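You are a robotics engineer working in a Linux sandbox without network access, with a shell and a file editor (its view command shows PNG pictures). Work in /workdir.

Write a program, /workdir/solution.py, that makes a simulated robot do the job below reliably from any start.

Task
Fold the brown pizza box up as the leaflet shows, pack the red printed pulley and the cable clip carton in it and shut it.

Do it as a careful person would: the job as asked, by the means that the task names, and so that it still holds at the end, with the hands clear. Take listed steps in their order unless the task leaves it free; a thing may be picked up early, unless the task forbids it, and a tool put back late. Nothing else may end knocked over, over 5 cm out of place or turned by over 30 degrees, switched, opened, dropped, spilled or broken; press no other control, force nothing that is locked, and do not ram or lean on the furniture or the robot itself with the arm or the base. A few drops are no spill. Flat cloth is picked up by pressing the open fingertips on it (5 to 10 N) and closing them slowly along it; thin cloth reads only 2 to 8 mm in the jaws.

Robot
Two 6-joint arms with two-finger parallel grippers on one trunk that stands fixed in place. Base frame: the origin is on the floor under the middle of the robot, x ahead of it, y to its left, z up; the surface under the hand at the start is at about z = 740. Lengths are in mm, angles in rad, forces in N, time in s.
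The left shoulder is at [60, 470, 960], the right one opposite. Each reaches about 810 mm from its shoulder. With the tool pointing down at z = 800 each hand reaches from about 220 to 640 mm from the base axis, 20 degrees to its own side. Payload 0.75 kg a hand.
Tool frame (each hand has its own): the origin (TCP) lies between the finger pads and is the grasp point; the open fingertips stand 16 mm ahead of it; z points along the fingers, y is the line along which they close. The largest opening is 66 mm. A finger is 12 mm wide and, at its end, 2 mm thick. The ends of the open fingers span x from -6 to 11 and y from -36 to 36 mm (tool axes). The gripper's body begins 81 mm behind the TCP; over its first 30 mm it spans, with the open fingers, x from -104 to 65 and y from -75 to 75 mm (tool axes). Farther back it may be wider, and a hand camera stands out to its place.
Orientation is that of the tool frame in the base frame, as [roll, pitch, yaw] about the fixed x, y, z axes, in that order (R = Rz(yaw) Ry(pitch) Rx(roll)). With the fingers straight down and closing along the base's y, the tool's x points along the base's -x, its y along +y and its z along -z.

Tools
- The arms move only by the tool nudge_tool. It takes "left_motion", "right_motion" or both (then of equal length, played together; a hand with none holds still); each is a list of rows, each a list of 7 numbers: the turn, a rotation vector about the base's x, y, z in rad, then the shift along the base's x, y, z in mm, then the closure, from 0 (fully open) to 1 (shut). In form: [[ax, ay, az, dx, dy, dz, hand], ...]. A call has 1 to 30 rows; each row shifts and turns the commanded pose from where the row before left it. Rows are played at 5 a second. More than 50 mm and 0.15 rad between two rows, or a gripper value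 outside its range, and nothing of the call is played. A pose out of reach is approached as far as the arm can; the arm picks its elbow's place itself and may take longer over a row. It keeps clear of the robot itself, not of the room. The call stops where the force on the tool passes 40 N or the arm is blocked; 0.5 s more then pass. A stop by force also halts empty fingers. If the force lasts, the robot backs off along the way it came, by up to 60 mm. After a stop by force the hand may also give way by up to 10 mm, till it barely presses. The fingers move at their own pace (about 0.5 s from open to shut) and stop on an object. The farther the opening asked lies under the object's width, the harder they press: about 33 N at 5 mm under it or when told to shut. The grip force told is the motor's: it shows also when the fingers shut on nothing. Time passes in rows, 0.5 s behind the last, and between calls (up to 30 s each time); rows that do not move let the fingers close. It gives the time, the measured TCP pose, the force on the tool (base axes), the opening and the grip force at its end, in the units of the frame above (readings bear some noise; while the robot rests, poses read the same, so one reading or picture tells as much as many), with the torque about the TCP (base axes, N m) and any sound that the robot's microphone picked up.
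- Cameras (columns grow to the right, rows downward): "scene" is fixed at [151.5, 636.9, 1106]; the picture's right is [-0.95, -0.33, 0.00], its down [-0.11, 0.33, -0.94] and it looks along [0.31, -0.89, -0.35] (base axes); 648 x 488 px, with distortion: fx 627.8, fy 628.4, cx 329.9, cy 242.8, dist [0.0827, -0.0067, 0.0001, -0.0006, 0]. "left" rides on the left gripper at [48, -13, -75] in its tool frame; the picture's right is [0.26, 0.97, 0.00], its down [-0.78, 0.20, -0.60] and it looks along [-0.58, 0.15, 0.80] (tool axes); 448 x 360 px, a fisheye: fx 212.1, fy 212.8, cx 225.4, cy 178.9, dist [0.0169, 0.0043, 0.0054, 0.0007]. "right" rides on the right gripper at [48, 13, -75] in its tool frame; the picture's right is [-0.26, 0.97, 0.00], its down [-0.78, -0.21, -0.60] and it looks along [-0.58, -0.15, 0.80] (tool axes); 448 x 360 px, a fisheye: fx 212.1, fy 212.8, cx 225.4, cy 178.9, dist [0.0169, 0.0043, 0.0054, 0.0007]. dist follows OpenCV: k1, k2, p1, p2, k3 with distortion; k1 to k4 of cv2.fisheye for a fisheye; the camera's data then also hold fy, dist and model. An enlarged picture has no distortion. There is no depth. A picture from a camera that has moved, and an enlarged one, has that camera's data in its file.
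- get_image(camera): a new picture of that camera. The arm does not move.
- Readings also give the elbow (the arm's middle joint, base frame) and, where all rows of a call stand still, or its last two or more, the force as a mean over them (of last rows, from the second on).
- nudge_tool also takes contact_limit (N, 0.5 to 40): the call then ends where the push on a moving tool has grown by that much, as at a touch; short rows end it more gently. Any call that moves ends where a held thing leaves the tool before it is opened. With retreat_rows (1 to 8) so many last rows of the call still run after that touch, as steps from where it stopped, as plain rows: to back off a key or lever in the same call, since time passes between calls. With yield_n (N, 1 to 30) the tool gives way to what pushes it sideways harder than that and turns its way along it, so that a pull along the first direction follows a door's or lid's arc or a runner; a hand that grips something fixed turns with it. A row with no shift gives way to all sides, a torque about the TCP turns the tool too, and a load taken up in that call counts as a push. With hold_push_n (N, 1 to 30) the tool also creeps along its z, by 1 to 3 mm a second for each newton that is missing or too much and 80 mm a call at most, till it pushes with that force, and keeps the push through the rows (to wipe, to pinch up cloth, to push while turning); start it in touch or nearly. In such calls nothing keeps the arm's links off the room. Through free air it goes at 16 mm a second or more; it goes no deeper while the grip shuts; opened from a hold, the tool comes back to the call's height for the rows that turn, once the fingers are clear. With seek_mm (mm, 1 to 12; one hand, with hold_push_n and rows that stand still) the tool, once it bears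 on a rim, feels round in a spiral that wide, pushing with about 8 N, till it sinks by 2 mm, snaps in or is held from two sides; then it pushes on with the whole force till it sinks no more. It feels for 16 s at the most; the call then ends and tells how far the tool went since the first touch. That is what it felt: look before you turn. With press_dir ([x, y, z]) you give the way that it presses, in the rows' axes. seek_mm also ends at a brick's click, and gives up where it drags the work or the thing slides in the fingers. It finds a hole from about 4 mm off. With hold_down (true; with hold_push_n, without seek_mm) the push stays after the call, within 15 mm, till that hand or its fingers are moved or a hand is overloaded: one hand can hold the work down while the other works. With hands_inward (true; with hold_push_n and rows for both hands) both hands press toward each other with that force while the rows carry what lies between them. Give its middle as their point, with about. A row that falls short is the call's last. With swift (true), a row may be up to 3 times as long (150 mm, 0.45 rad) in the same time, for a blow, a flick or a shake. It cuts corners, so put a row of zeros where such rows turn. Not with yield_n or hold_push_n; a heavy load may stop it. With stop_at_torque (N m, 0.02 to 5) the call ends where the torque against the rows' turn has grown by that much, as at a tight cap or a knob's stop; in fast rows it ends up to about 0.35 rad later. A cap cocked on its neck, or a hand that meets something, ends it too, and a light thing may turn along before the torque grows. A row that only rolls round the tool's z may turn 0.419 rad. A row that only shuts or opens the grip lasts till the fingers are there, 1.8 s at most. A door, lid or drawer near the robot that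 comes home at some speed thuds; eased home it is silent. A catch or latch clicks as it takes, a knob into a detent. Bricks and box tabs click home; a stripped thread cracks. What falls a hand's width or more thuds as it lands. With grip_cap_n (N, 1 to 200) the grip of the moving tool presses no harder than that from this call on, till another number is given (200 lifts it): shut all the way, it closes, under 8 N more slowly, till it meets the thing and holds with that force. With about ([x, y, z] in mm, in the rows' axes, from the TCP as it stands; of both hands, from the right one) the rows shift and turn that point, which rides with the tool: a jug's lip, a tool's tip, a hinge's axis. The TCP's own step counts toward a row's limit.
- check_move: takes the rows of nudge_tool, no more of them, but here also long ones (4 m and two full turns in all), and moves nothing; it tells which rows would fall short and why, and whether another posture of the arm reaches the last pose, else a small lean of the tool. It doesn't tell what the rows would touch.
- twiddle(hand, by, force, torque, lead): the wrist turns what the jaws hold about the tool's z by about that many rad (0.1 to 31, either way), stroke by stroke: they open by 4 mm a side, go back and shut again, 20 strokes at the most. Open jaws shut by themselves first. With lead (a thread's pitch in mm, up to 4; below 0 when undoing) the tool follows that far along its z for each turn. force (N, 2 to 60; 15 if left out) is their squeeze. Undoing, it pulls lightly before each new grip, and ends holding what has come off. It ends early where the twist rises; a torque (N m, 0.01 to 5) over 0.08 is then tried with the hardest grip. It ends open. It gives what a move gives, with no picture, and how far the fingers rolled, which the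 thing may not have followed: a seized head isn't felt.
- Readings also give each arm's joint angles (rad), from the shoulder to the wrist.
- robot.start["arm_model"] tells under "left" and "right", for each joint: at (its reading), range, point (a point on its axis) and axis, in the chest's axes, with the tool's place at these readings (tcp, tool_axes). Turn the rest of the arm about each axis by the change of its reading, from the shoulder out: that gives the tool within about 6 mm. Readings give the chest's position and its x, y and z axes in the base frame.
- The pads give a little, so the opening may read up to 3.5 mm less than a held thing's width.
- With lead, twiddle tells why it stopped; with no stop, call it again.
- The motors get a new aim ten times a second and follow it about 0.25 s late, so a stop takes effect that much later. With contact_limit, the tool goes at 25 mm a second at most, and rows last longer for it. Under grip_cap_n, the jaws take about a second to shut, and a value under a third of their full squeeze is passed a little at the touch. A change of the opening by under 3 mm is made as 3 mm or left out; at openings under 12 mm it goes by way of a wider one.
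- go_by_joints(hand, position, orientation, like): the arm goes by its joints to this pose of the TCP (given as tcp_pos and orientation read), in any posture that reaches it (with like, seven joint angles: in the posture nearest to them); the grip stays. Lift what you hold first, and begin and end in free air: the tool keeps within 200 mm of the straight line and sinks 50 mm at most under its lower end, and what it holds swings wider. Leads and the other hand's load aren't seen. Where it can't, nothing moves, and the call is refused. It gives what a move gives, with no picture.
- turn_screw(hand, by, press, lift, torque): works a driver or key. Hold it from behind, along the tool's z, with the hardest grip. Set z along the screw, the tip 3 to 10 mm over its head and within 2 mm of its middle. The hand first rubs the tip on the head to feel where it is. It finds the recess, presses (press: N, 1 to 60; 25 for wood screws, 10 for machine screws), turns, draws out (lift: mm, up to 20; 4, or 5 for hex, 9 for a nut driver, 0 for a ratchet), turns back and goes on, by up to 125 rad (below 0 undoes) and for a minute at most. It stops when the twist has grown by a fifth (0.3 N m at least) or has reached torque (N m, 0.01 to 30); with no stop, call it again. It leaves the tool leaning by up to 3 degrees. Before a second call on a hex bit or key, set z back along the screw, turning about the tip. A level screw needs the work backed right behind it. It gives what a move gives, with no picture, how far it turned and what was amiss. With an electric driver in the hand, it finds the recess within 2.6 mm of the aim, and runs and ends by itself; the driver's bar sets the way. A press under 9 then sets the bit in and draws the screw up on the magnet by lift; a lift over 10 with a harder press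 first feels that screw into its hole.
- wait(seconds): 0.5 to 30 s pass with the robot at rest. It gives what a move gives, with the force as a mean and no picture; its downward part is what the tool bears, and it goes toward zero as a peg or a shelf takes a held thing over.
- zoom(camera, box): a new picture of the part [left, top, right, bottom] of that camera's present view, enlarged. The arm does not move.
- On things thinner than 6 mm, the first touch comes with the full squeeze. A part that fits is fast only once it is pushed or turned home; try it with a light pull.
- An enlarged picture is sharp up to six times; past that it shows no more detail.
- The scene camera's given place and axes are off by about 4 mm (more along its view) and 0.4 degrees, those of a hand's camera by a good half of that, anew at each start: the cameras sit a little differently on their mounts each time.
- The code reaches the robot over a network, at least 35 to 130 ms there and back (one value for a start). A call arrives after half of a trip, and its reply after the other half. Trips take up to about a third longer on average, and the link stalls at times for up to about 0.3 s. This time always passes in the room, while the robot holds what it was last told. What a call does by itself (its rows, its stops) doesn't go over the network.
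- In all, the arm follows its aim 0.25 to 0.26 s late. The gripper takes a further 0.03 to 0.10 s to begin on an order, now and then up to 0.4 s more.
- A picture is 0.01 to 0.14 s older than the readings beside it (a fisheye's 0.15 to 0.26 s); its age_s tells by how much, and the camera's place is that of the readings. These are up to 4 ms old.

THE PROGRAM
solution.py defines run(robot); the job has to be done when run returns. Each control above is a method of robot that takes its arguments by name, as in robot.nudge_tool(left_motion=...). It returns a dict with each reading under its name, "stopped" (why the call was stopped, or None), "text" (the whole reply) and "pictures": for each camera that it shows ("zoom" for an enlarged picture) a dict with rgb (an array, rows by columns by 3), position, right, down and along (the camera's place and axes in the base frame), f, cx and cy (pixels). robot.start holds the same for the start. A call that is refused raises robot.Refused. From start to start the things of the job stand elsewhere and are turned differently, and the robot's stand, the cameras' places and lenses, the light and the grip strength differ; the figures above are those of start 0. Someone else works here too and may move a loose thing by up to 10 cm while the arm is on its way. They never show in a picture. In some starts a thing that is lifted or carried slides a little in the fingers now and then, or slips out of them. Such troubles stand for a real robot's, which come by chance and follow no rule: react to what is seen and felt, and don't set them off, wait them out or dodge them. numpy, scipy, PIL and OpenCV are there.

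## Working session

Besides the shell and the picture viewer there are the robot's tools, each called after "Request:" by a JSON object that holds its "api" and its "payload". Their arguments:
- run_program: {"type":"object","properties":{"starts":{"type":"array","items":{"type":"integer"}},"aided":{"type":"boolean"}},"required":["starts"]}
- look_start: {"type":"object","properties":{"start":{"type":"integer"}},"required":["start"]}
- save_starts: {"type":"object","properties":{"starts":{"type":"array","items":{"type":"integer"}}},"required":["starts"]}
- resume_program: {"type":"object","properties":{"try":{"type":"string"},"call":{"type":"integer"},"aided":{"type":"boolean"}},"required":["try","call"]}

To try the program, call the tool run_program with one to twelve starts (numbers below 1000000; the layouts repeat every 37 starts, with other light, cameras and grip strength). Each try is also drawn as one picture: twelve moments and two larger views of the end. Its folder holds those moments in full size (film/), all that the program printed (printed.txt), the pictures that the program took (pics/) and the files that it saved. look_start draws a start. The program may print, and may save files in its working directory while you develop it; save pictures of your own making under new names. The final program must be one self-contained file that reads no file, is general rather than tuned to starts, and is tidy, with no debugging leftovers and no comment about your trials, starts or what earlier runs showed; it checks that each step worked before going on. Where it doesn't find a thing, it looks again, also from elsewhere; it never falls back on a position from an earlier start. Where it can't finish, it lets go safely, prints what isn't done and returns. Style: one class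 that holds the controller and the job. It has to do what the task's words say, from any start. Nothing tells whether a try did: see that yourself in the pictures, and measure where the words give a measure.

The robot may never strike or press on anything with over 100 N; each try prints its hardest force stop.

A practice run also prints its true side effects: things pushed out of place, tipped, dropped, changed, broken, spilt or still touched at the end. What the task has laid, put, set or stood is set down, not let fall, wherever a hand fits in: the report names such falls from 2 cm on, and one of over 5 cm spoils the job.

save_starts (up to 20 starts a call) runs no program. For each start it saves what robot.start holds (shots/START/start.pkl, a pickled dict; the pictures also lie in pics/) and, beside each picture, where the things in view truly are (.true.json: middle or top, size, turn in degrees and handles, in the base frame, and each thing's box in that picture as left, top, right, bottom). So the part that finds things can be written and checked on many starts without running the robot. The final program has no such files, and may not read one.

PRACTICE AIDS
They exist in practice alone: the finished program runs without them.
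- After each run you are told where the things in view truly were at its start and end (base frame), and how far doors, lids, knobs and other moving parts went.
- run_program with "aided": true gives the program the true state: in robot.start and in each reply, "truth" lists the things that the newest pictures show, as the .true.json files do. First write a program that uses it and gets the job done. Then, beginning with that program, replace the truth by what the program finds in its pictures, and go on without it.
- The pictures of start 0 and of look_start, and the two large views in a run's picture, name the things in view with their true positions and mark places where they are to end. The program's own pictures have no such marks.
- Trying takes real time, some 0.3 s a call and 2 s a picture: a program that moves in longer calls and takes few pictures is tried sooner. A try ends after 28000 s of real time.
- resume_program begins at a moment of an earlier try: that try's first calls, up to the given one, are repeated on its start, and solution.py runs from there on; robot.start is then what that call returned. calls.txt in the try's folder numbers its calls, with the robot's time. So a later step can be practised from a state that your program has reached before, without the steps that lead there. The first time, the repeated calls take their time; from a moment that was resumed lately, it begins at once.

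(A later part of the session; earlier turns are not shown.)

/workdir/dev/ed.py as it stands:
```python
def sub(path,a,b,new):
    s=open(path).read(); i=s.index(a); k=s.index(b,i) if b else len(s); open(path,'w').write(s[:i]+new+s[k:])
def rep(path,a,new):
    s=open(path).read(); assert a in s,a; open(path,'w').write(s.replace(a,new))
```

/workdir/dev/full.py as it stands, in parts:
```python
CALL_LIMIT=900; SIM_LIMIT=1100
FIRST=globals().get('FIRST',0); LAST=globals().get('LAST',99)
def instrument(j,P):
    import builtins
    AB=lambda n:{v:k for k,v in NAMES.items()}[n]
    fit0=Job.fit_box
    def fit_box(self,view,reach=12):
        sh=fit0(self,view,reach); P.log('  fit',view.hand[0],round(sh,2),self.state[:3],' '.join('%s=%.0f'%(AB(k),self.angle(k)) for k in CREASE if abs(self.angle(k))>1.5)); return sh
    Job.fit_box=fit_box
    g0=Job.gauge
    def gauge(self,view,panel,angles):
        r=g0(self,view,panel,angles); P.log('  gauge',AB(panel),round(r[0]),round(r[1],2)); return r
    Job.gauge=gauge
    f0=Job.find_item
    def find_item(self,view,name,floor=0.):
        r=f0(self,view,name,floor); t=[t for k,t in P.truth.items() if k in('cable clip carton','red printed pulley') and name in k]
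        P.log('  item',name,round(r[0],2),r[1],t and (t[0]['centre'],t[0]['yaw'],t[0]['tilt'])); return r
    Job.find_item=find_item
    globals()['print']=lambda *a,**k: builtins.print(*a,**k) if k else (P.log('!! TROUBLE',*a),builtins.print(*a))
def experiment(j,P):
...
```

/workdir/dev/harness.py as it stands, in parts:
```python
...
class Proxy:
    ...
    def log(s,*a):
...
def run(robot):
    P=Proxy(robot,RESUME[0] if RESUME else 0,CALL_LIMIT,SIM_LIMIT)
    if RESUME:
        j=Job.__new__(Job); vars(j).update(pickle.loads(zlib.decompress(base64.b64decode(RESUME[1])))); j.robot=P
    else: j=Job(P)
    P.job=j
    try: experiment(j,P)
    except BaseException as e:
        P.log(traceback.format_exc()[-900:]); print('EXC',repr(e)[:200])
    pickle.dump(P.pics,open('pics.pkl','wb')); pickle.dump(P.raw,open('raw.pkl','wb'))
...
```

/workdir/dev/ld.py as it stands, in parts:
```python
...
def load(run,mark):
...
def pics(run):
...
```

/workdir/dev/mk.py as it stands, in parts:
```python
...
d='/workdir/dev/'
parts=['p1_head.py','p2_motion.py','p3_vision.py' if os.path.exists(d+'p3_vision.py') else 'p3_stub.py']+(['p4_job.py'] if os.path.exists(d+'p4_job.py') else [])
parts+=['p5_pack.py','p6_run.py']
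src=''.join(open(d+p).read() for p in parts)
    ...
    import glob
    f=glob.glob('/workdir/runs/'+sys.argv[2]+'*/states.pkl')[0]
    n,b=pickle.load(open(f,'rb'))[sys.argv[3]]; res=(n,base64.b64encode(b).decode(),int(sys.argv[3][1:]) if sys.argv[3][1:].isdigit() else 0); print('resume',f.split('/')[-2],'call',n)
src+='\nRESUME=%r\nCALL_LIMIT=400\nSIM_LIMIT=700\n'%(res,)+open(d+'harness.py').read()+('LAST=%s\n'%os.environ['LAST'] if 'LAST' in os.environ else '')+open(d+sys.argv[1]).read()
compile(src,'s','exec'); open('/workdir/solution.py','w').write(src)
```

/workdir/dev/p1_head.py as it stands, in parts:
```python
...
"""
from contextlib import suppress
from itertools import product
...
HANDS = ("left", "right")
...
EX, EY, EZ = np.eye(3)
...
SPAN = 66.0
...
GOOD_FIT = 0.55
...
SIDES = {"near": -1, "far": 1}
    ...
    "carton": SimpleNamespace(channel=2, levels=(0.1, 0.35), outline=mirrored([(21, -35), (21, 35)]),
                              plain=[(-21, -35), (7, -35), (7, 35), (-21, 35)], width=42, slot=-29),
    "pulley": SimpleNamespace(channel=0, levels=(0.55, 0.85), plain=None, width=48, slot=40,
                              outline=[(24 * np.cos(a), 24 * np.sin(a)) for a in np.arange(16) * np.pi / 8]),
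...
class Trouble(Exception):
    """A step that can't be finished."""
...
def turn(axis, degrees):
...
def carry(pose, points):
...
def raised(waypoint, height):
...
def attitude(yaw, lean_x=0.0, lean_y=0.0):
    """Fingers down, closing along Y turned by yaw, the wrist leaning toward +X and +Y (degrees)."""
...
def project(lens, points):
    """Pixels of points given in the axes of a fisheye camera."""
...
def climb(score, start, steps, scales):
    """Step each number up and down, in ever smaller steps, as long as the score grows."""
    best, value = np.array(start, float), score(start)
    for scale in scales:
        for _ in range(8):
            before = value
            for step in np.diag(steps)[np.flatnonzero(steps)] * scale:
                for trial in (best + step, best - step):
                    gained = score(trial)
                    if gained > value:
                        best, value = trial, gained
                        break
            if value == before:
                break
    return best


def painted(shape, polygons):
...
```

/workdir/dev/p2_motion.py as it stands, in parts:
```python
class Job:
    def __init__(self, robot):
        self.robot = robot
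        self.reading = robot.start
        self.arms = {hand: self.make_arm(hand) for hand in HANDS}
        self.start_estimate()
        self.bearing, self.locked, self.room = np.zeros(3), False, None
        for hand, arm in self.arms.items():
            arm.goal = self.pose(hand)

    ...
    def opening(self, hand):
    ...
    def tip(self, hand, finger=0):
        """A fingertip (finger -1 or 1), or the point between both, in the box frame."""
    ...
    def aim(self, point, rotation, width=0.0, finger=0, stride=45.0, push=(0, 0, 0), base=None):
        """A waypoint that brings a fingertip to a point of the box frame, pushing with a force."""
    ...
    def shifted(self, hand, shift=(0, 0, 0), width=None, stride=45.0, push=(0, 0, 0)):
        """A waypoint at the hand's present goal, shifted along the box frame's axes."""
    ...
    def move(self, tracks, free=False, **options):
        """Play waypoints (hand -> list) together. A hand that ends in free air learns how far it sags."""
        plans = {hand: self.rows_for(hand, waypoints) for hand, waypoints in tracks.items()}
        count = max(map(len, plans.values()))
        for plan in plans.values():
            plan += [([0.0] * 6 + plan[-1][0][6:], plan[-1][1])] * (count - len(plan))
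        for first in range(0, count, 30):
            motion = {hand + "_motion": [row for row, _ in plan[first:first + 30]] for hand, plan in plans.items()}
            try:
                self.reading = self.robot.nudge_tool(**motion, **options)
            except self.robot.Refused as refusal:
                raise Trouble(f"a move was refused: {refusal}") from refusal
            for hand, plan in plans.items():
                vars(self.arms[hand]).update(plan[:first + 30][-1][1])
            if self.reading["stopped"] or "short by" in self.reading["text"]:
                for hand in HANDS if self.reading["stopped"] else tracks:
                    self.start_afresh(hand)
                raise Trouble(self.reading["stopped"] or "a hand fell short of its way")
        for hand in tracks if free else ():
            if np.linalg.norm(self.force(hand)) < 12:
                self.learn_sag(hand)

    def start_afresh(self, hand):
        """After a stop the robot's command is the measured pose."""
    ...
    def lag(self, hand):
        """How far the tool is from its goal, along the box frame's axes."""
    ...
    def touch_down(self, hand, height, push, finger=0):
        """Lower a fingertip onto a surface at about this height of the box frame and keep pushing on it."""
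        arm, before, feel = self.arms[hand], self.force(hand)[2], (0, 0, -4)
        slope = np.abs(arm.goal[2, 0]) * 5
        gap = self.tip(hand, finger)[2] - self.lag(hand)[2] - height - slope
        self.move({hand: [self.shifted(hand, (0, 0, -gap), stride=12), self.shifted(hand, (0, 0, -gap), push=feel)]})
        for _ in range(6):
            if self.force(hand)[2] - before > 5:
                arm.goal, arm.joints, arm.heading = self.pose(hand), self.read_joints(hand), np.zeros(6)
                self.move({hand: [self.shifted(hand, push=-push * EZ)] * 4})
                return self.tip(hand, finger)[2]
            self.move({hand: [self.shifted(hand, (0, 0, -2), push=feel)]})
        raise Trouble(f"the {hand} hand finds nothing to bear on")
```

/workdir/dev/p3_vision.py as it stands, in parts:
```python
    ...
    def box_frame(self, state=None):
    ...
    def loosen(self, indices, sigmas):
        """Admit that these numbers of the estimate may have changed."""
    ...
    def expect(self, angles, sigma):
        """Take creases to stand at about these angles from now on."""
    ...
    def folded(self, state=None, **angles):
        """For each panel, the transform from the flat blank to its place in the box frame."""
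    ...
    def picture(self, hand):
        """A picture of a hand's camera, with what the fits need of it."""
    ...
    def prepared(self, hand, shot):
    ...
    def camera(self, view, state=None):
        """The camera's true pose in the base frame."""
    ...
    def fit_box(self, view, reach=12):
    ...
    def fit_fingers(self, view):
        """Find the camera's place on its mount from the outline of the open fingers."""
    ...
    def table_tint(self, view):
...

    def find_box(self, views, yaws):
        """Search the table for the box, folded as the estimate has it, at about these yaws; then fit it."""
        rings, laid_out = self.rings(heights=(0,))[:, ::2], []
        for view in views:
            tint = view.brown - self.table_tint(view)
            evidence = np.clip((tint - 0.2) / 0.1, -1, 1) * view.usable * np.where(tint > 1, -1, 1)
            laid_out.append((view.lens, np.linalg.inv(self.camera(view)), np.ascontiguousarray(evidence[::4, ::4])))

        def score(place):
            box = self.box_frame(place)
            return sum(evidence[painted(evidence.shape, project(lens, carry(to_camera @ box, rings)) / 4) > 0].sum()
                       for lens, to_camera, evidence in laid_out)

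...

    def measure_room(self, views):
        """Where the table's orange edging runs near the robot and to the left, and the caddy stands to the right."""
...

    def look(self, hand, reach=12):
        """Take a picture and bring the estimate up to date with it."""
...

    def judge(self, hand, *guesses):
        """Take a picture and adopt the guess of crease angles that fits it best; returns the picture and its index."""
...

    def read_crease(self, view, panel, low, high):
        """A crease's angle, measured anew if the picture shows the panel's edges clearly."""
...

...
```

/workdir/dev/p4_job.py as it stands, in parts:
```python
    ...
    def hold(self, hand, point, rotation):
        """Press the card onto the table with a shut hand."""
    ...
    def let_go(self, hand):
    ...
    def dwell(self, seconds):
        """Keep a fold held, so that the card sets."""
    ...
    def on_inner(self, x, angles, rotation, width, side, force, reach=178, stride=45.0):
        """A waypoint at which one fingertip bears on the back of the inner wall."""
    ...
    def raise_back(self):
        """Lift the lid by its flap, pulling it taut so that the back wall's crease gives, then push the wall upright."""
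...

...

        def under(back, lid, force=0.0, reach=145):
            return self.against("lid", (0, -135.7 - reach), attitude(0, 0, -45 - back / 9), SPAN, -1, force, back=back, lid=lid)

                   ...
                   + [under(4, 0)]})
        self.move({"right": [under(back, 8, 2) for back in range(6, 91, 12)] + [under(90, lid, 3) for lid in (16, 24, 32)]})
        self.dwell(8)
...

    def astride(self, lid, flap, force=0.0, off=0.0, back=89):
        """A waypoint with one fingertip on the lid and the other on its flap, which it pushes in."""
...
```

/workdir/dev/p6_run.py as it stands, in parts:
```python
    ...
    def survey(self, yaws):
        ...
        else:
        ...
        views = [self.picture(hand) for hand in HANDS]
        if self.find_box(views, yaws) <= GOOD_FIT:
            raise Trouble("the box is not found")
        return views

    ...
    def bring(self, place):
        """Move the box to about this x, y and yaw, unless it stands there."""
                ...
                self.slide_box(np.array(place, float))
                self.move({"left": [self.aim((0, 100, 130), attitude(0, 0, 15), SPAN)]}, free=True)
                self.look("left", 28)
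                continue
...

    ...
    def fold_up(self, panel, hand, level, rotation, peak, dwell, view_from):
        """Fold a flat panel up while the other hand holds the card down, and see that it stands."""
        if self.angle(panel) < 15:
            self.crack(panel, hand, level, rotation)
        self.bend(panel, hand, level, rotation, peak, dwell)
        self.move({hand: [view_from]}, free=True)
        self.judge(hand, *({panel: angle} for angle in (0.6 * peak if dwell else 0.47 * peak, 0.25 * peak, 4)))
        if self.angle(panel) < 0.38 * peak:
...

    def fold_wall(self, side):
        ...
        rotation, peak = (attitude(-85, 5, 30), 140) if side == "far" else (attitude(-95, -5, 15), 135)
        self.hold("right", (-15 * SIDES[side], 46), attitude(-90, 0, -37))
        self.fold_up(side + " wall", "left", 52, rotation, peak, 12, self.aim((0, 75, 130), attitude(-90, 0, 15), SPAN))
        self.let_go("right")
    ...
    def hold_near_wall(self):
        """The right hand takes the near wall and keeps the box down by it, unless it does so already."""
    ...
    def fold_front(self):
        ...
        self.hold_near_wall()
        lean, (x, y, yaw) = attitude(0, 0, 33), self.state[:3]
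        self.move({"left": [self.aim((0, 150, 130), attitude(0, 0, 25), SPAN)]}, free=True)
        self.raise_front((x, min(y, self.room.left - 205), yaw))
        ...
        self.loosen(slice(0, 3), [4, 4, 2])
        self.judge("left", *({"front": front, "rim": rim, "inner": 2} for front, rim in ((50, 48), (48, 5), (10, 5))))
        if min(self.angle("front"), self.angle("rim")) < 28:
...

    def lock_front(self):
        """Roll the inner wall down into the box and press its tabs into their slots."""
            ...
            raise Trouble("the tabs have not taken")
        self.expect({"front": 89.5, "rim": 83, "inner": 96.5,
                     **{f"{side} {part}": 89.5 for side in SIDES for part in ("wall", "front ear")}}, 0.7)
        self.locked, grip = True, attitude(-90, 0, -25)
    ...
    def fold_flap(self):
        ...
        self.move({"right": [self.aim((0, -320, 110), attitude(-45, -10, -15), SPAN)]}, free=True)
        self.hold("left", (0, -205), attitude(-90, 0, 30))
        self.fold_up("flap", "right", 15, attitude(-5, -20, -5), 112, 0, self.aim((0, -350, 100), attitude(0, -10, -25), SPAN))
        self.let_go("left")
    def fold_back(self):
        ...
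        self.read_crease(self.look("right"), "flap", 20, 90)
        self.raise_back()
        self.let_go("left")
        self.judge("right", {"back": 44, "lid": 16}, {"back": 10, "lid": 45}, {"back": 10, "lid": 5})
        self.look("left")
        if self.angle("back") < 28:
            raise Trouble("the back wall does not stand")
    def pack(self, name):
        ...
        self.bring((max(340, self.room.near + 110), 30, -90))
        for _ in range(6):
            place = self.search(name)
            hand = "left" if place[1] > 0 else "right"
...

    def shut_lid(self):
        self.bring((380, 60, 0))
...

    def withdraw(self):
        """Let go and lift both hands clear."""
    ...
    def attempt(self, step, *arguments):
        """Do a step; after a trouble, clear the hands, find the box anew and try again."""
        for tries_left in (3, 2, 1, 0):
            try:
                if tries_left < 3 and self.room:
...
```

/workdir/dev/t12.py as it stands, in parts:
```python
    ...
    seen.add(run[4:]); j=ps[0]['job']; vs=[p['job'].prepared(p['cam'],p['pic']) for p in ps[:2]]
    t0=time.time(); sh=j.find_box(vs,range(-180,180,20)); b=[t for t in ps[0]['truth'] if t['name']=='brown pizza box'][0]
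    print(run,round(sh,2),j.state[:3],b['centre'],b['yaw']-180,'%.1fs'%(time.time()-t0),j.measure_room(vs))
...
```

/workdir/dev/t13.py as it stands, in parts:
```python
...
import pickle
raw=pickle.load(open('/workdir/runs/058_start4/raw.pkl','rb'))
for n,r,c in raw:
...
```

```bash
cd /workdir/dev
python3 - <<'E'
from ed import *
rep('p1_head.py','from contextlib import suppress','import re\nfrom contextlib import suppress')
rep('p2_motion.py','''            if self.reading["stopped"] or "short by" in self.reading["text"]:
                for hand in HANDS if self.reading["stopped"] else tracks:
                    self.start_afresh(hand)
                raise Trouble(self.reading["stopped"] or "a hand fell short of its way")
''','''            self.clicks += self.reading["text"].count("click")
            if self.reading["stopped"]:
                for hand in HANDS:
                    self.start_afresh(hand)
                raise Trouble(self.reading["stopped"])
            shortfall = max(map(float, re.findall(r"short by ([\\d.]+) mm", self.reading["text"])), default=0)
            if shortfall > 5 + max(np.linalg.norm(self.arms[hand].push) for hand in tracks):
                raise Trouble("a hand fell short of its way")
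''')
rep('p1_head.py','self.bearing, self.locked, self.room = np.zeros(3), False, None','self.bearing, self.clicks, self.locked, self.room, self.doubts = np.zeros(3), 0, False, None, []') if 'self.bearing, self.locked' in open('p1_head.py').read() else rep('p2_motion.py','self.bearing, self.locked, self.room = np.zeros(3), False, None','self.bearing, self.clicks, self.locked, self.room, self.doubts = np.zeros(3), 0, False, None, []')
rep('p2_motion.py','''self.lag(hand)[2] - height - slope
''','''self.lag(hand)[2] - height - slope - 2
''')
rep('p2_motion.py','for _ in range(6):\n            if self.force','for _ in range(8):\n            if self.force')

sub('p3_vision.py','    def find_box(','    def measure_room(','''    def coverage(self, views):
        """A function that tells how well the box at a place, folded as the estimate has it, covers what looks like card."""
        rings, laid_out = self.rings(heights=(0,))[:, ::2], []
        for view in views:
            tint = view.brown - self.table_tint(view)
            evidence = np.clip((tint - 0.2) / 0.1, -1, 1) * view.usable * np.where(tint > 1, -1, 1)
            laid_out.append((view.lens, np.linalg.inv(self.camera(view)), np.ascontiguousarray(evidence[::4, ::4])))
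        card = sum(evidence.clip(0).sum() for _, _, evidence in laid_out) + 1

        def score(place):
            box = self.box_frame(place)
            return sum(evidence[painted(evidence.shape, project(lens, carry(to_camera @ box, rings)) / 4) > 0].sum()
                       for lens, to_camera, evidence in laid_out) / card

        return score

    def find_box(self, views, yaws):
        """Search the table for the box at about these yaws, and let the estimate start from the best place."""
        score = self.coverage(views)
        grid = sorted(product(range(260, 541, 40), range(-200, 281, 40), yaws), key=score)
        self.state[:3] = max((climb(score, place, np.ones(3), (16, 8, 4, 2)) for place in grid[-6:]), key=score)
        self.loosen(slice(0, 3), [40, 40, 10])

''')
sub('p3_vision.py','    def judge(','    def read_crease(','''    def judge(self, views, guesses, yaws=()):
        """Adopt the guess of crease angles that fits the pictures best and return its index. With yaws, search anew."""
        before, outcomes = (self.state, self.spread), []
        for guess in guesses:
            self.state, self.spread = before[0].copy(), before[1].copy()
            self.expect(guess, 8)
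            self.loosen(slice(0, 3), [3, 3, 1.5])
            if len(yaws):
                self.find_box(views, yaws)
            shares = [self.fit_box(view, 28 if len(yaws) else 20) for view in views]
            merit = np.mean(shares) + 2 * self.coverage(views)(self.state[:3])
            outcomes.append((max(shares) > GOOD_FIT, merit, self.state, self.spread))
        best = max(range(len(outcomes)), key=lambda index: outcomes[index][:2])
        if not outcomes[best][0]:
            self.state, self.spread = before
            raise Trouble("the box does not look as expected")
        self.state, self.spread = outcomes[best][2:]
        return best

''')

# back wall: stay near the lid's end, slower
rep('p4_job.py','def under(back, lid, force=0.0, reach=145):','def under(back, lid, force=0.0, reach=151):')
rep('p4_job.py','''[under(back, 8, 2) for back in range(6, 91, 12)] + [under(90, lid, 3) for lid in (16, 24, 32)]''','''[under(back, 8, 1) for back in range(6, 91, 7)] + [under(90, lid, 2) for lid in (14, 20, 26, 32)]''')
sub('p4_job.py','    def astride(',None,'''    def astride(self, lid, flap, reach, force=0.0, off=(0, 0)):
        """A waypoint with one fingertip on the lid and the other on its flap, this far from the crease, pushing it in."""
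        poses = self.folded(back=89, lid=lid, flap=flap)
        top, front = carry(poses["lid"], (0, -278, -off[0])), carry(poses["flap"], (0, -298.7 - reach, -off[1]))
        _, ahead, up = front - top
        return self.aim((top + front) / 2, attitude(0, 0, np.degrees(np.arctan2(-up, ahead))), np.hypot(ahead, up),
                        push=poses["lid"][:3, :3] @ (0, force, 0))
''')

rep('p6_run.py','''        if self.find_box(views, yaws) <= GOOD_FIT:
            raise Trouble("the box is not found")
        return views''','''        self.judge(views, [{}, *self.doubts], yaws)
        return views''')
rep('p6_run.py','self.aim((0, 100, 130), attitude(0, 0, 15), SPAN)]}, free=True)\n                self.look("left", 28)','self.aim((0, 110, 130), attitude(0, -15, 0), SPAN)]}, free=True)\n                self.look("left", 28)')
rep('p6_run.py','''        if self.angle(panel) < 15:
            self.crack''','''        self.doubts = [{panel: angle} for angle in (0.6 * peak if dwell else 0.47 * peak, 0.25 * peak, 4)]
        if self.angle(panel) < 15:
            self.crack''')
rep('p6_run.py','''        self.judge(hand, *({panel: angle} for angle in (0.6 * peak if dwell else 0.47 * peak, 0.25 * peak, 4)))''','''        self.judge([self.picture(hand)], self.doubts)''')
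rep('p6_run.py','''        self.hold("right", (-15 * SIDES[side], 46), attitude(-90, 0, -37))
        self.fold_up(side + " wall", "left", 52,''','''        level = np.clip(107 - self.state[1], 0, 52)
        self.hold("right", (-15 * SIDES[side], level - 6), attitude(-90, 0, -37))
        self.fold_up(side + " wall", "left", level,''')
rep('p6_run.py','''        self.judge("left", *({"front": front, "rim": rim, "inner": 2} for front, rim in ((50, 48), (48, 5), (10, 5))))''','''        self.judge([self.picture("left")], self.doubts)''')
rep('p6_run.py','''        lean, (x, y, yaw) = attitude(0, 0, 33), self.state[:3]
''','''        self.doubts = [{"front": front, "rim": rim, "inner": 2} for front, rim in ((50, 48), (48, 5), (10, 5))]
        lean, (x, y, yaw) = attitude(0, 0, 33), self.state[:3]
''')
sub('p6_run.py','    def lock_front(','        self.expect({"front": 89.5, "rim": 83, "inner": 96.5,\n','''    def roll_inner_wall(self):
        """Bring the front wall upright again and roll the inner wall down into the box with one finger."""
        front, rim, inner = (self.angle(panel) for panel in ("front", "rim", "inner"))
        self.move({"left": [raised(self.on_inner(0, (front - 8, rim - 5, inner), attitude(0, 0, 20), 60, -1, 0, 176), z)
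                            for z in (30, 0)]}, free=True)
        track = [self.on_inner(0, (front + (90 - front) * share, rim + (88 - rim) * share, inner + 5 * share),
                               attitude(0, 0, 20 - 17 * share), 60, -1, 4 * share, 176, stride=6) for share in (0.3, 0.6, 0.8, 1)]
        for angle, force in ((15, 7), (25, 8), (40, 6), (55, 5), (66, 4)):
            y = carry(self.folded(front=90, rim=92, inner=angle)["inner"], (0, 176, 0))[1]
            track += [self.on_inner(0, (90, 92, angle), attitude(0), min(60, 91 - y), -1, force, 176, stride=4)] * 2 * (angle > inner)
        self.move({"left": track})

    def press_tabs_home(self):
        """Pinch the double wall, rocking the hand to ease the tabs over the floor, and draw it down till they click."""
        def at(z, width=0.0, lean=0.0, **more):
            return self.aim((0, 83.2, z), attitude(0, 0, lean), width, **more)

        for width in (50, 26, 26, 26):
            self.move({"left": [at(12, width, -3)] * 3 + [at(12, 0, lean) for lean in (1, 5, 5, -3, 5, -3, 5, 0)]}, grip_cap_n=200)
            if self.opening("left") < 13:
                self.move({"left": [at(12)] * 3}, grip_cap_n=8)
                for z, push in ((8, 6), (6, 10), (5, 14)):
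                    if not self.clicks:
                        self.move({"left": [at(z, stride=2, push=-push * EZ)]})
            if self.clicks:
                break
        self.move({"left": [at(12, width) for width in (14, 14, 30, 30)] + [at(75, 30)]}, grip_cap_n=200)

    def lock_front(self):
        """Roll the inner wall down into the box and press its tabs into their slots."""
        self.hold_near_wall()
        self.doubts = [{"front": 89.5, "rim": 83, "inner": 96.5}, {"front": 51, "rim": 55, "inner": 45}]
        if self.angle("front") < 78:
            self.clicks = 0
            self.roll_inner_wall()
        else:
            self.move({"left": [self.aim((0, 83.2, z), attitude(0), 50) for z in (100, 60)]}, free=True)
        self.press_tabs_home()
        self.move({"left": [self.aim((0, 110, 130), attitude(0, 0, 15), SPAN)]}, free=True)
        if self.judge([self.picture("left")], self.doubts) or not self.clicks:
            raise Trouble("the tabs have not taken")
''')
rep('p6_run.py','''        self.hold("left", (0, -205), attitude(-90, 0, 30))
        self.fold_up("flap", "right", 15, attitude(-5, -20, -5),''','''        self.hold("left", (20, -202), attitude(-65, 0, 32))
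        self.fold_up("flap", "right", -15, attitude(-5, -28, -5),''')
rep('p6_run.py','''        self.raise_back()
        self.let_go("left")
        self.judge("right", {"back": 44, "lid": 16}, {"back": 10, "lid": 45}, {"back": 10, "lid": 5})
        self.look("left")
''','''        self.doubts = [{"back": back, "lid": lid} for back, lid in ((44, 16), (20, 5), (10, 45))]
        self.raise_back()
        self.let_go("left")
        self.judge([self.picture(hand) for hand in HANDS], self.doubts)
''')
sub('p6_run.py','    def shut_lid(','    def withdraw(','''    def bring_lid_over(self):
        """The right hand pushes the lid over while the left holds the box; then the left takes the lid and the right the box."""
        steep, behind = attitude(0, 0, 50), attitude(0, 0, -45)
        self.move({"left": [self.aim((0, 80, z), steep) for z in (90, 62)]}, free=True)
        self.touch_down("left", 52, 12)

        def on_lid(back, lid, reach=80, force=0.0, off=0.0):
            return self.on_lid(back, lid, (0, reach), attitude(0, 0, -60), force=force, along=-force / 2, off=off)

        back, lid, flap = (self.angle(panel) for panel in ("back", "lid", "flap"))
        self.move({"right": [on_lid(back, lid, reach, off=off) for reach, off in ((190, 60), (110, 40), (80, 10))]}, free=True)
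        self.move({"right": [on_lid(up, max(over, lid), force=2) for up, over in ((55, 18), (65, 22), (75, 26), (85, 30), (90, 35))]},
                  free=True)
        self.move({"right": [on_lid(90, over, force=2) for over in (max(42, lid), max(50, lid), 56)]}, free=True)
        self.move({"left": [self.shifted("left"), self.aim((0, 125, 70), steep), self.aim((0, 130, 170), attitude(0, 0, 25), 50),
                            raised(self.astride(57, flap, 34, off=(0, 5)), 20)]}, free=True)
        self.move({"left": [self.astride(over, flap, 34, off=(0, 5)) for over in (57, 60, 63)]}, free=True)
        self.move({"right": [on_lid(90, 56, off=15), self.aim((0, -100, 90), attitude(0, 0, -55)), self.aim((0, -108, 46), behind)]},
                  free=True)
        self.move({"right": [self.aim((0, -88, 46), behind, stride=6, push=EY)]})

    def tuck_flap(self):
        """Bend the flap well in, then lower the lid till the flap's edge is behind the front wall."""
        def play(*stages):
            for lid, flap, reach, force, off in stages:
                self.move({"left": [self.astride(lid, flap, reach, force, (off, 0))],
                           "right": [self.shifted("right", push=(1 + force) * EY)]})

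        play((64, 65, 34, 1, 4), (64, 80, 34, 2, 6), (64.5, 95, 34, 3, 6), (65, 108, 34, 3.5, 5))
        for extra in (0, 6, 12):
            play((66, 116 + extra, 34, 3.5, 2), (71, 116 + extra, 32, 3.5, 0), (75.5, 114 + extra, 29, 3.5, 0),
                 (79.5, 108 + extra, 26, 3, 0))
            if self.lag("left")[2] < 5:
                return
        raise Trouble("the flap does not go in")

    def shut_lid(self):
        self.bring((380, 60, 0))
        self.move({"left": [self.aim((0, 90, 130), attitude(0, 0, 25), SPAN)]}, free=True)
        self.look("left")
        self.look("right")
        self.doubts = [{"back": back, "lid": lid, "flap": flap} for back, lid, flap in ((88, 92, 88), (88, 80, 85), (51, 52, 55), (51, 52, 30))]
        self.bring_lid_over()
        self.tuck_flap()

        def on_top(lid, lean, width, push=1):
            point = carry(self.folded(back=89, lid=lid)["lid"], (0, -278, 0))
            return self.aim(point, attitude(0, 0, lean), width, -1, 6, -push * EZ)

        self.move({"left": [on_top(*stage) for stage in ((80, 40, 35), (81, 30, 39), (82, 20, 43), (83, 10, 43), (84, 0, 40))],
                   "right": [self.shifted("right", push=2 * EY)]})
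        self.move({"left": [on_top(*stage) for stage in ((85, 0, 36), (86, 0, 33), (88, 0, 30, 2), (90, 0, 30, 2.5), (90, 0, 30, 2.5))]})
        height = self.tip("left", -1)[2]
        self.dwell(6)
        behind = attitude(0, 0, -45)
        self.move({"left": [self.shifted("left", (0, 0, z), stride=stride) for z, stride in ((8, 4), (60, 45))]
                   + [self.aim((0, 170, 200), attitude(0, 0, 25), SPAN)],
                   "right": [self.aim((0, -110, 50), behind), self.aim((0, -230, 120), behind, SPAN)]}, free=True)
        self.loosen(slice(0, 3), [4, 6, 2])
        if self.judge([self.picture(hand) for hand in HANDS], self.doubts) or height > 58:
            raise Trouble("the lid is not shut")

''')
rep('p6_run.py','''        for tries_left in (3, 2, 1, 0):
''','''        self.doubts = []
        for tries_left in (3, 2, 1, 0):
''')
open('p6_run.py','a').write('''
    def work(self):
        for hand in HANDS:
            self.fit_fingers(self.prepared(hand, self.reading["pictures"][hand]))
        steps = self.steps()
        for index, (_, *step) in enumerate(steps):
            try:
                self.attempt(*step)
            except Trouble:
                print("Not done:", ", ".join(what for what, *_ in steps[index:]))
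                return
        print("The box is folded, packed and shut.")


def run(robot):
    Job(robot).work()
''')
rep('full.py','''    globals()['print']''','''    t0=Job.touch_down
    def touch_down(self,hand,height,push,finger=0):
        z=t0(self,hand,height,push,finger); P.log('  touch',hand[0],'err %.1f'%(z-height-abs(self.arms[hand].goal[2,0])*5)); return z
    Job.touch_down=touch_down
    c0=Job.judge
    def judge(self,views,guesses,yaws=()):
        r=c0(self,views,guesses,yaws); P.log('  judged',r,'cover %.2f'%self.coverage(views)(self.state[:3])); return r
    Job.judge=judge
    globals()['print']''')
rep('harness.py','j.robot=P\n','j.robot=P; vars(j).setdefault("clicks",0); vars(j).setdefault("doubts",[])\n')
rep('full.py','SIM_LIMIT=1100','SIM_LIMIT=950')
E
./mk.py full.py; cat > t14.py <<'E'
from ld import *
import time
for run,n in (('058_start4',398),('058_start0',378)):
    p=[p for p in pics(run) if p['n']==n][0]; j=p['job']; j.doubts=[]
    v=j.prepared(p['cam'],p['pic'])
    g=[{"back": back, "lid": lid, "flap": flap} for back, lid, flap in ((88, 92, 88), (88, 80, 85), (51, 52, 55), (51, 52, 30))]
    t=time.time(); print(j.judge([v],g),time.time()-t)
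ps=pics('058_start4'); 
for a,b in ((404,405),(402,403),(403,404)):
    pp=[p for p in ps if p['n'] in (a,b)]
    if len(pp)<2: continue
    j=pp[0]['job']; vs=[j.prepared(p['cam'],p['pic']) for p in pp]
    t=time.time(); print(j.judge(vs,[{}]+g,j.state[2]+np.arange(-40,41,20)),time.time()-t,j.state[:3],[j.angle(k) for k in ('back','lid','flap')])
E
python3 t14.py; ./mont.py 058_start4 398 404 405, 058_start0 378 357 356
```

```text
2 0.37024426460266113
0 0.37633299827575684
3 1.9184703826904297 [382.77  62.28  -1.75] [np.float64(55.026030744753974), np.float64(48.43930404006927), np.float64(38.14540434450596)]
```

View /tmp/m.png

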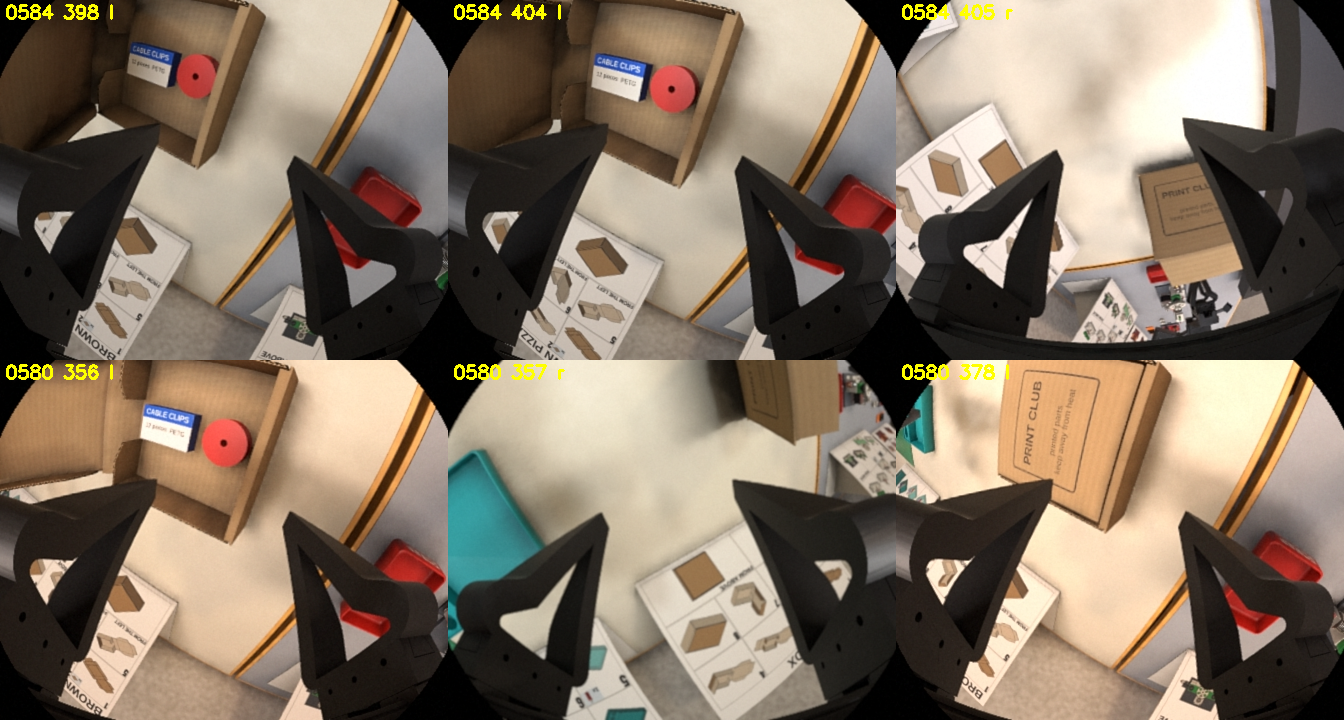

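```bash
cd /workdir/dev; cat > t15.py <<'E'
from ld import *
import sys
for run in sorted(glob.glob('/workdir/runs/'+sys.argv[1]+'*')):
    raw=pickle.load(open(run+'/raw.pkl','rb')); T={}; last=None
    for n,r,c in raw:
        for t in r.get('truth') or []: T[t['name']]=t
        b=T.get('brown pizza box')
        if not b: continue
        out=[]
        for k in ('cable clip carton','red printed pulley'):
            if k in T:
                p=turn(EZ,-(b['yaw']-180))@(np.array(T[k]['centre'])-b['centre'])
                if abs(p[:2]).max()<80 and n>250: out.append((k[:3],*np.round(p/3).astype(int)*3,int((T[k]['yaw']-b['yaw'])%180)//5*5))
        s=str([tuple(str(x) for x in o) for o in out]).replace("'","")
        if out and s!=last: print(run[-10:],n,s)
        last=s
E
python3 t15.py 058_start0 | tail -8;  python3 t15.py 058_start4 | tail -4; python3 - <<'E'
from ed import *
rep('p6_run.py','''        self.move({"left": [self.aim((0, 90, 130), attitude(0, 0, 25), SPAN)]}, free=True)
        self.look("left")
        self.look("right")
        self.doubts''','''        self.move({"left": [self.aim((0, 90, 130), attitude(0, 0, 25), SPAN)],
                   "right": [self.aim((-40, -290, 150), attitude(0, 0, -45), SPAN)]}, free=True)
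        self.look("left")
        self.look("right")
        self.doubts''')
E
./mk.py full.py
```

```text
058_start0 351 [(cab, 0, -33, 9, 90), (red, -3, 42, 9, 165)]
058_start0 363 [(cab, 0, -33, 12, 90), (red, -3, 42, 9, 165)]
058_start0 364 [(cab, 0, -33, 9, 85), (red, 0, 42, 9, 165)]
058_start0 365 [(cab, 0, -33, 9, 85), (red, -3, 42, 9, 165)]
058_start0 368 [(cab, 0, -33, 9, 85), (red, 0, 42, 9, 165)]
058_start0 369 [(cab, 0, -33, 9, 90), (red, -3, 42, 9, 165)]
058_start0 372 [(cab, 0, -33, 9, 85), (red, -3, 42, 9, 165)]
058_start0 373 [(cab, 0, -33, 9, 90), (red, -3, 42, 9, 165)]
058_start4 388 [(cab, 6, -27, 9, 90), (red, 0, 42, 9, 60)]
058_start4 390 [(cab, 3, -27, 9, 90), (red, 0, 42, 9, 60)]
058_start4 395 [(cab, 6, -27, 9, 90), (red, 0, 42, 9, 60)]
058_start4 397 [(cab, 3, -27, 9, 90), (red, 0, 42, 9, 60)]
```

```bash
cd /workdir/dev; sed -i 's/slot=-29/slot=-33/; s/slot=40,/slot=36,/' p1_head.py; ./mk.py full.py
```

```text
(no output)
```

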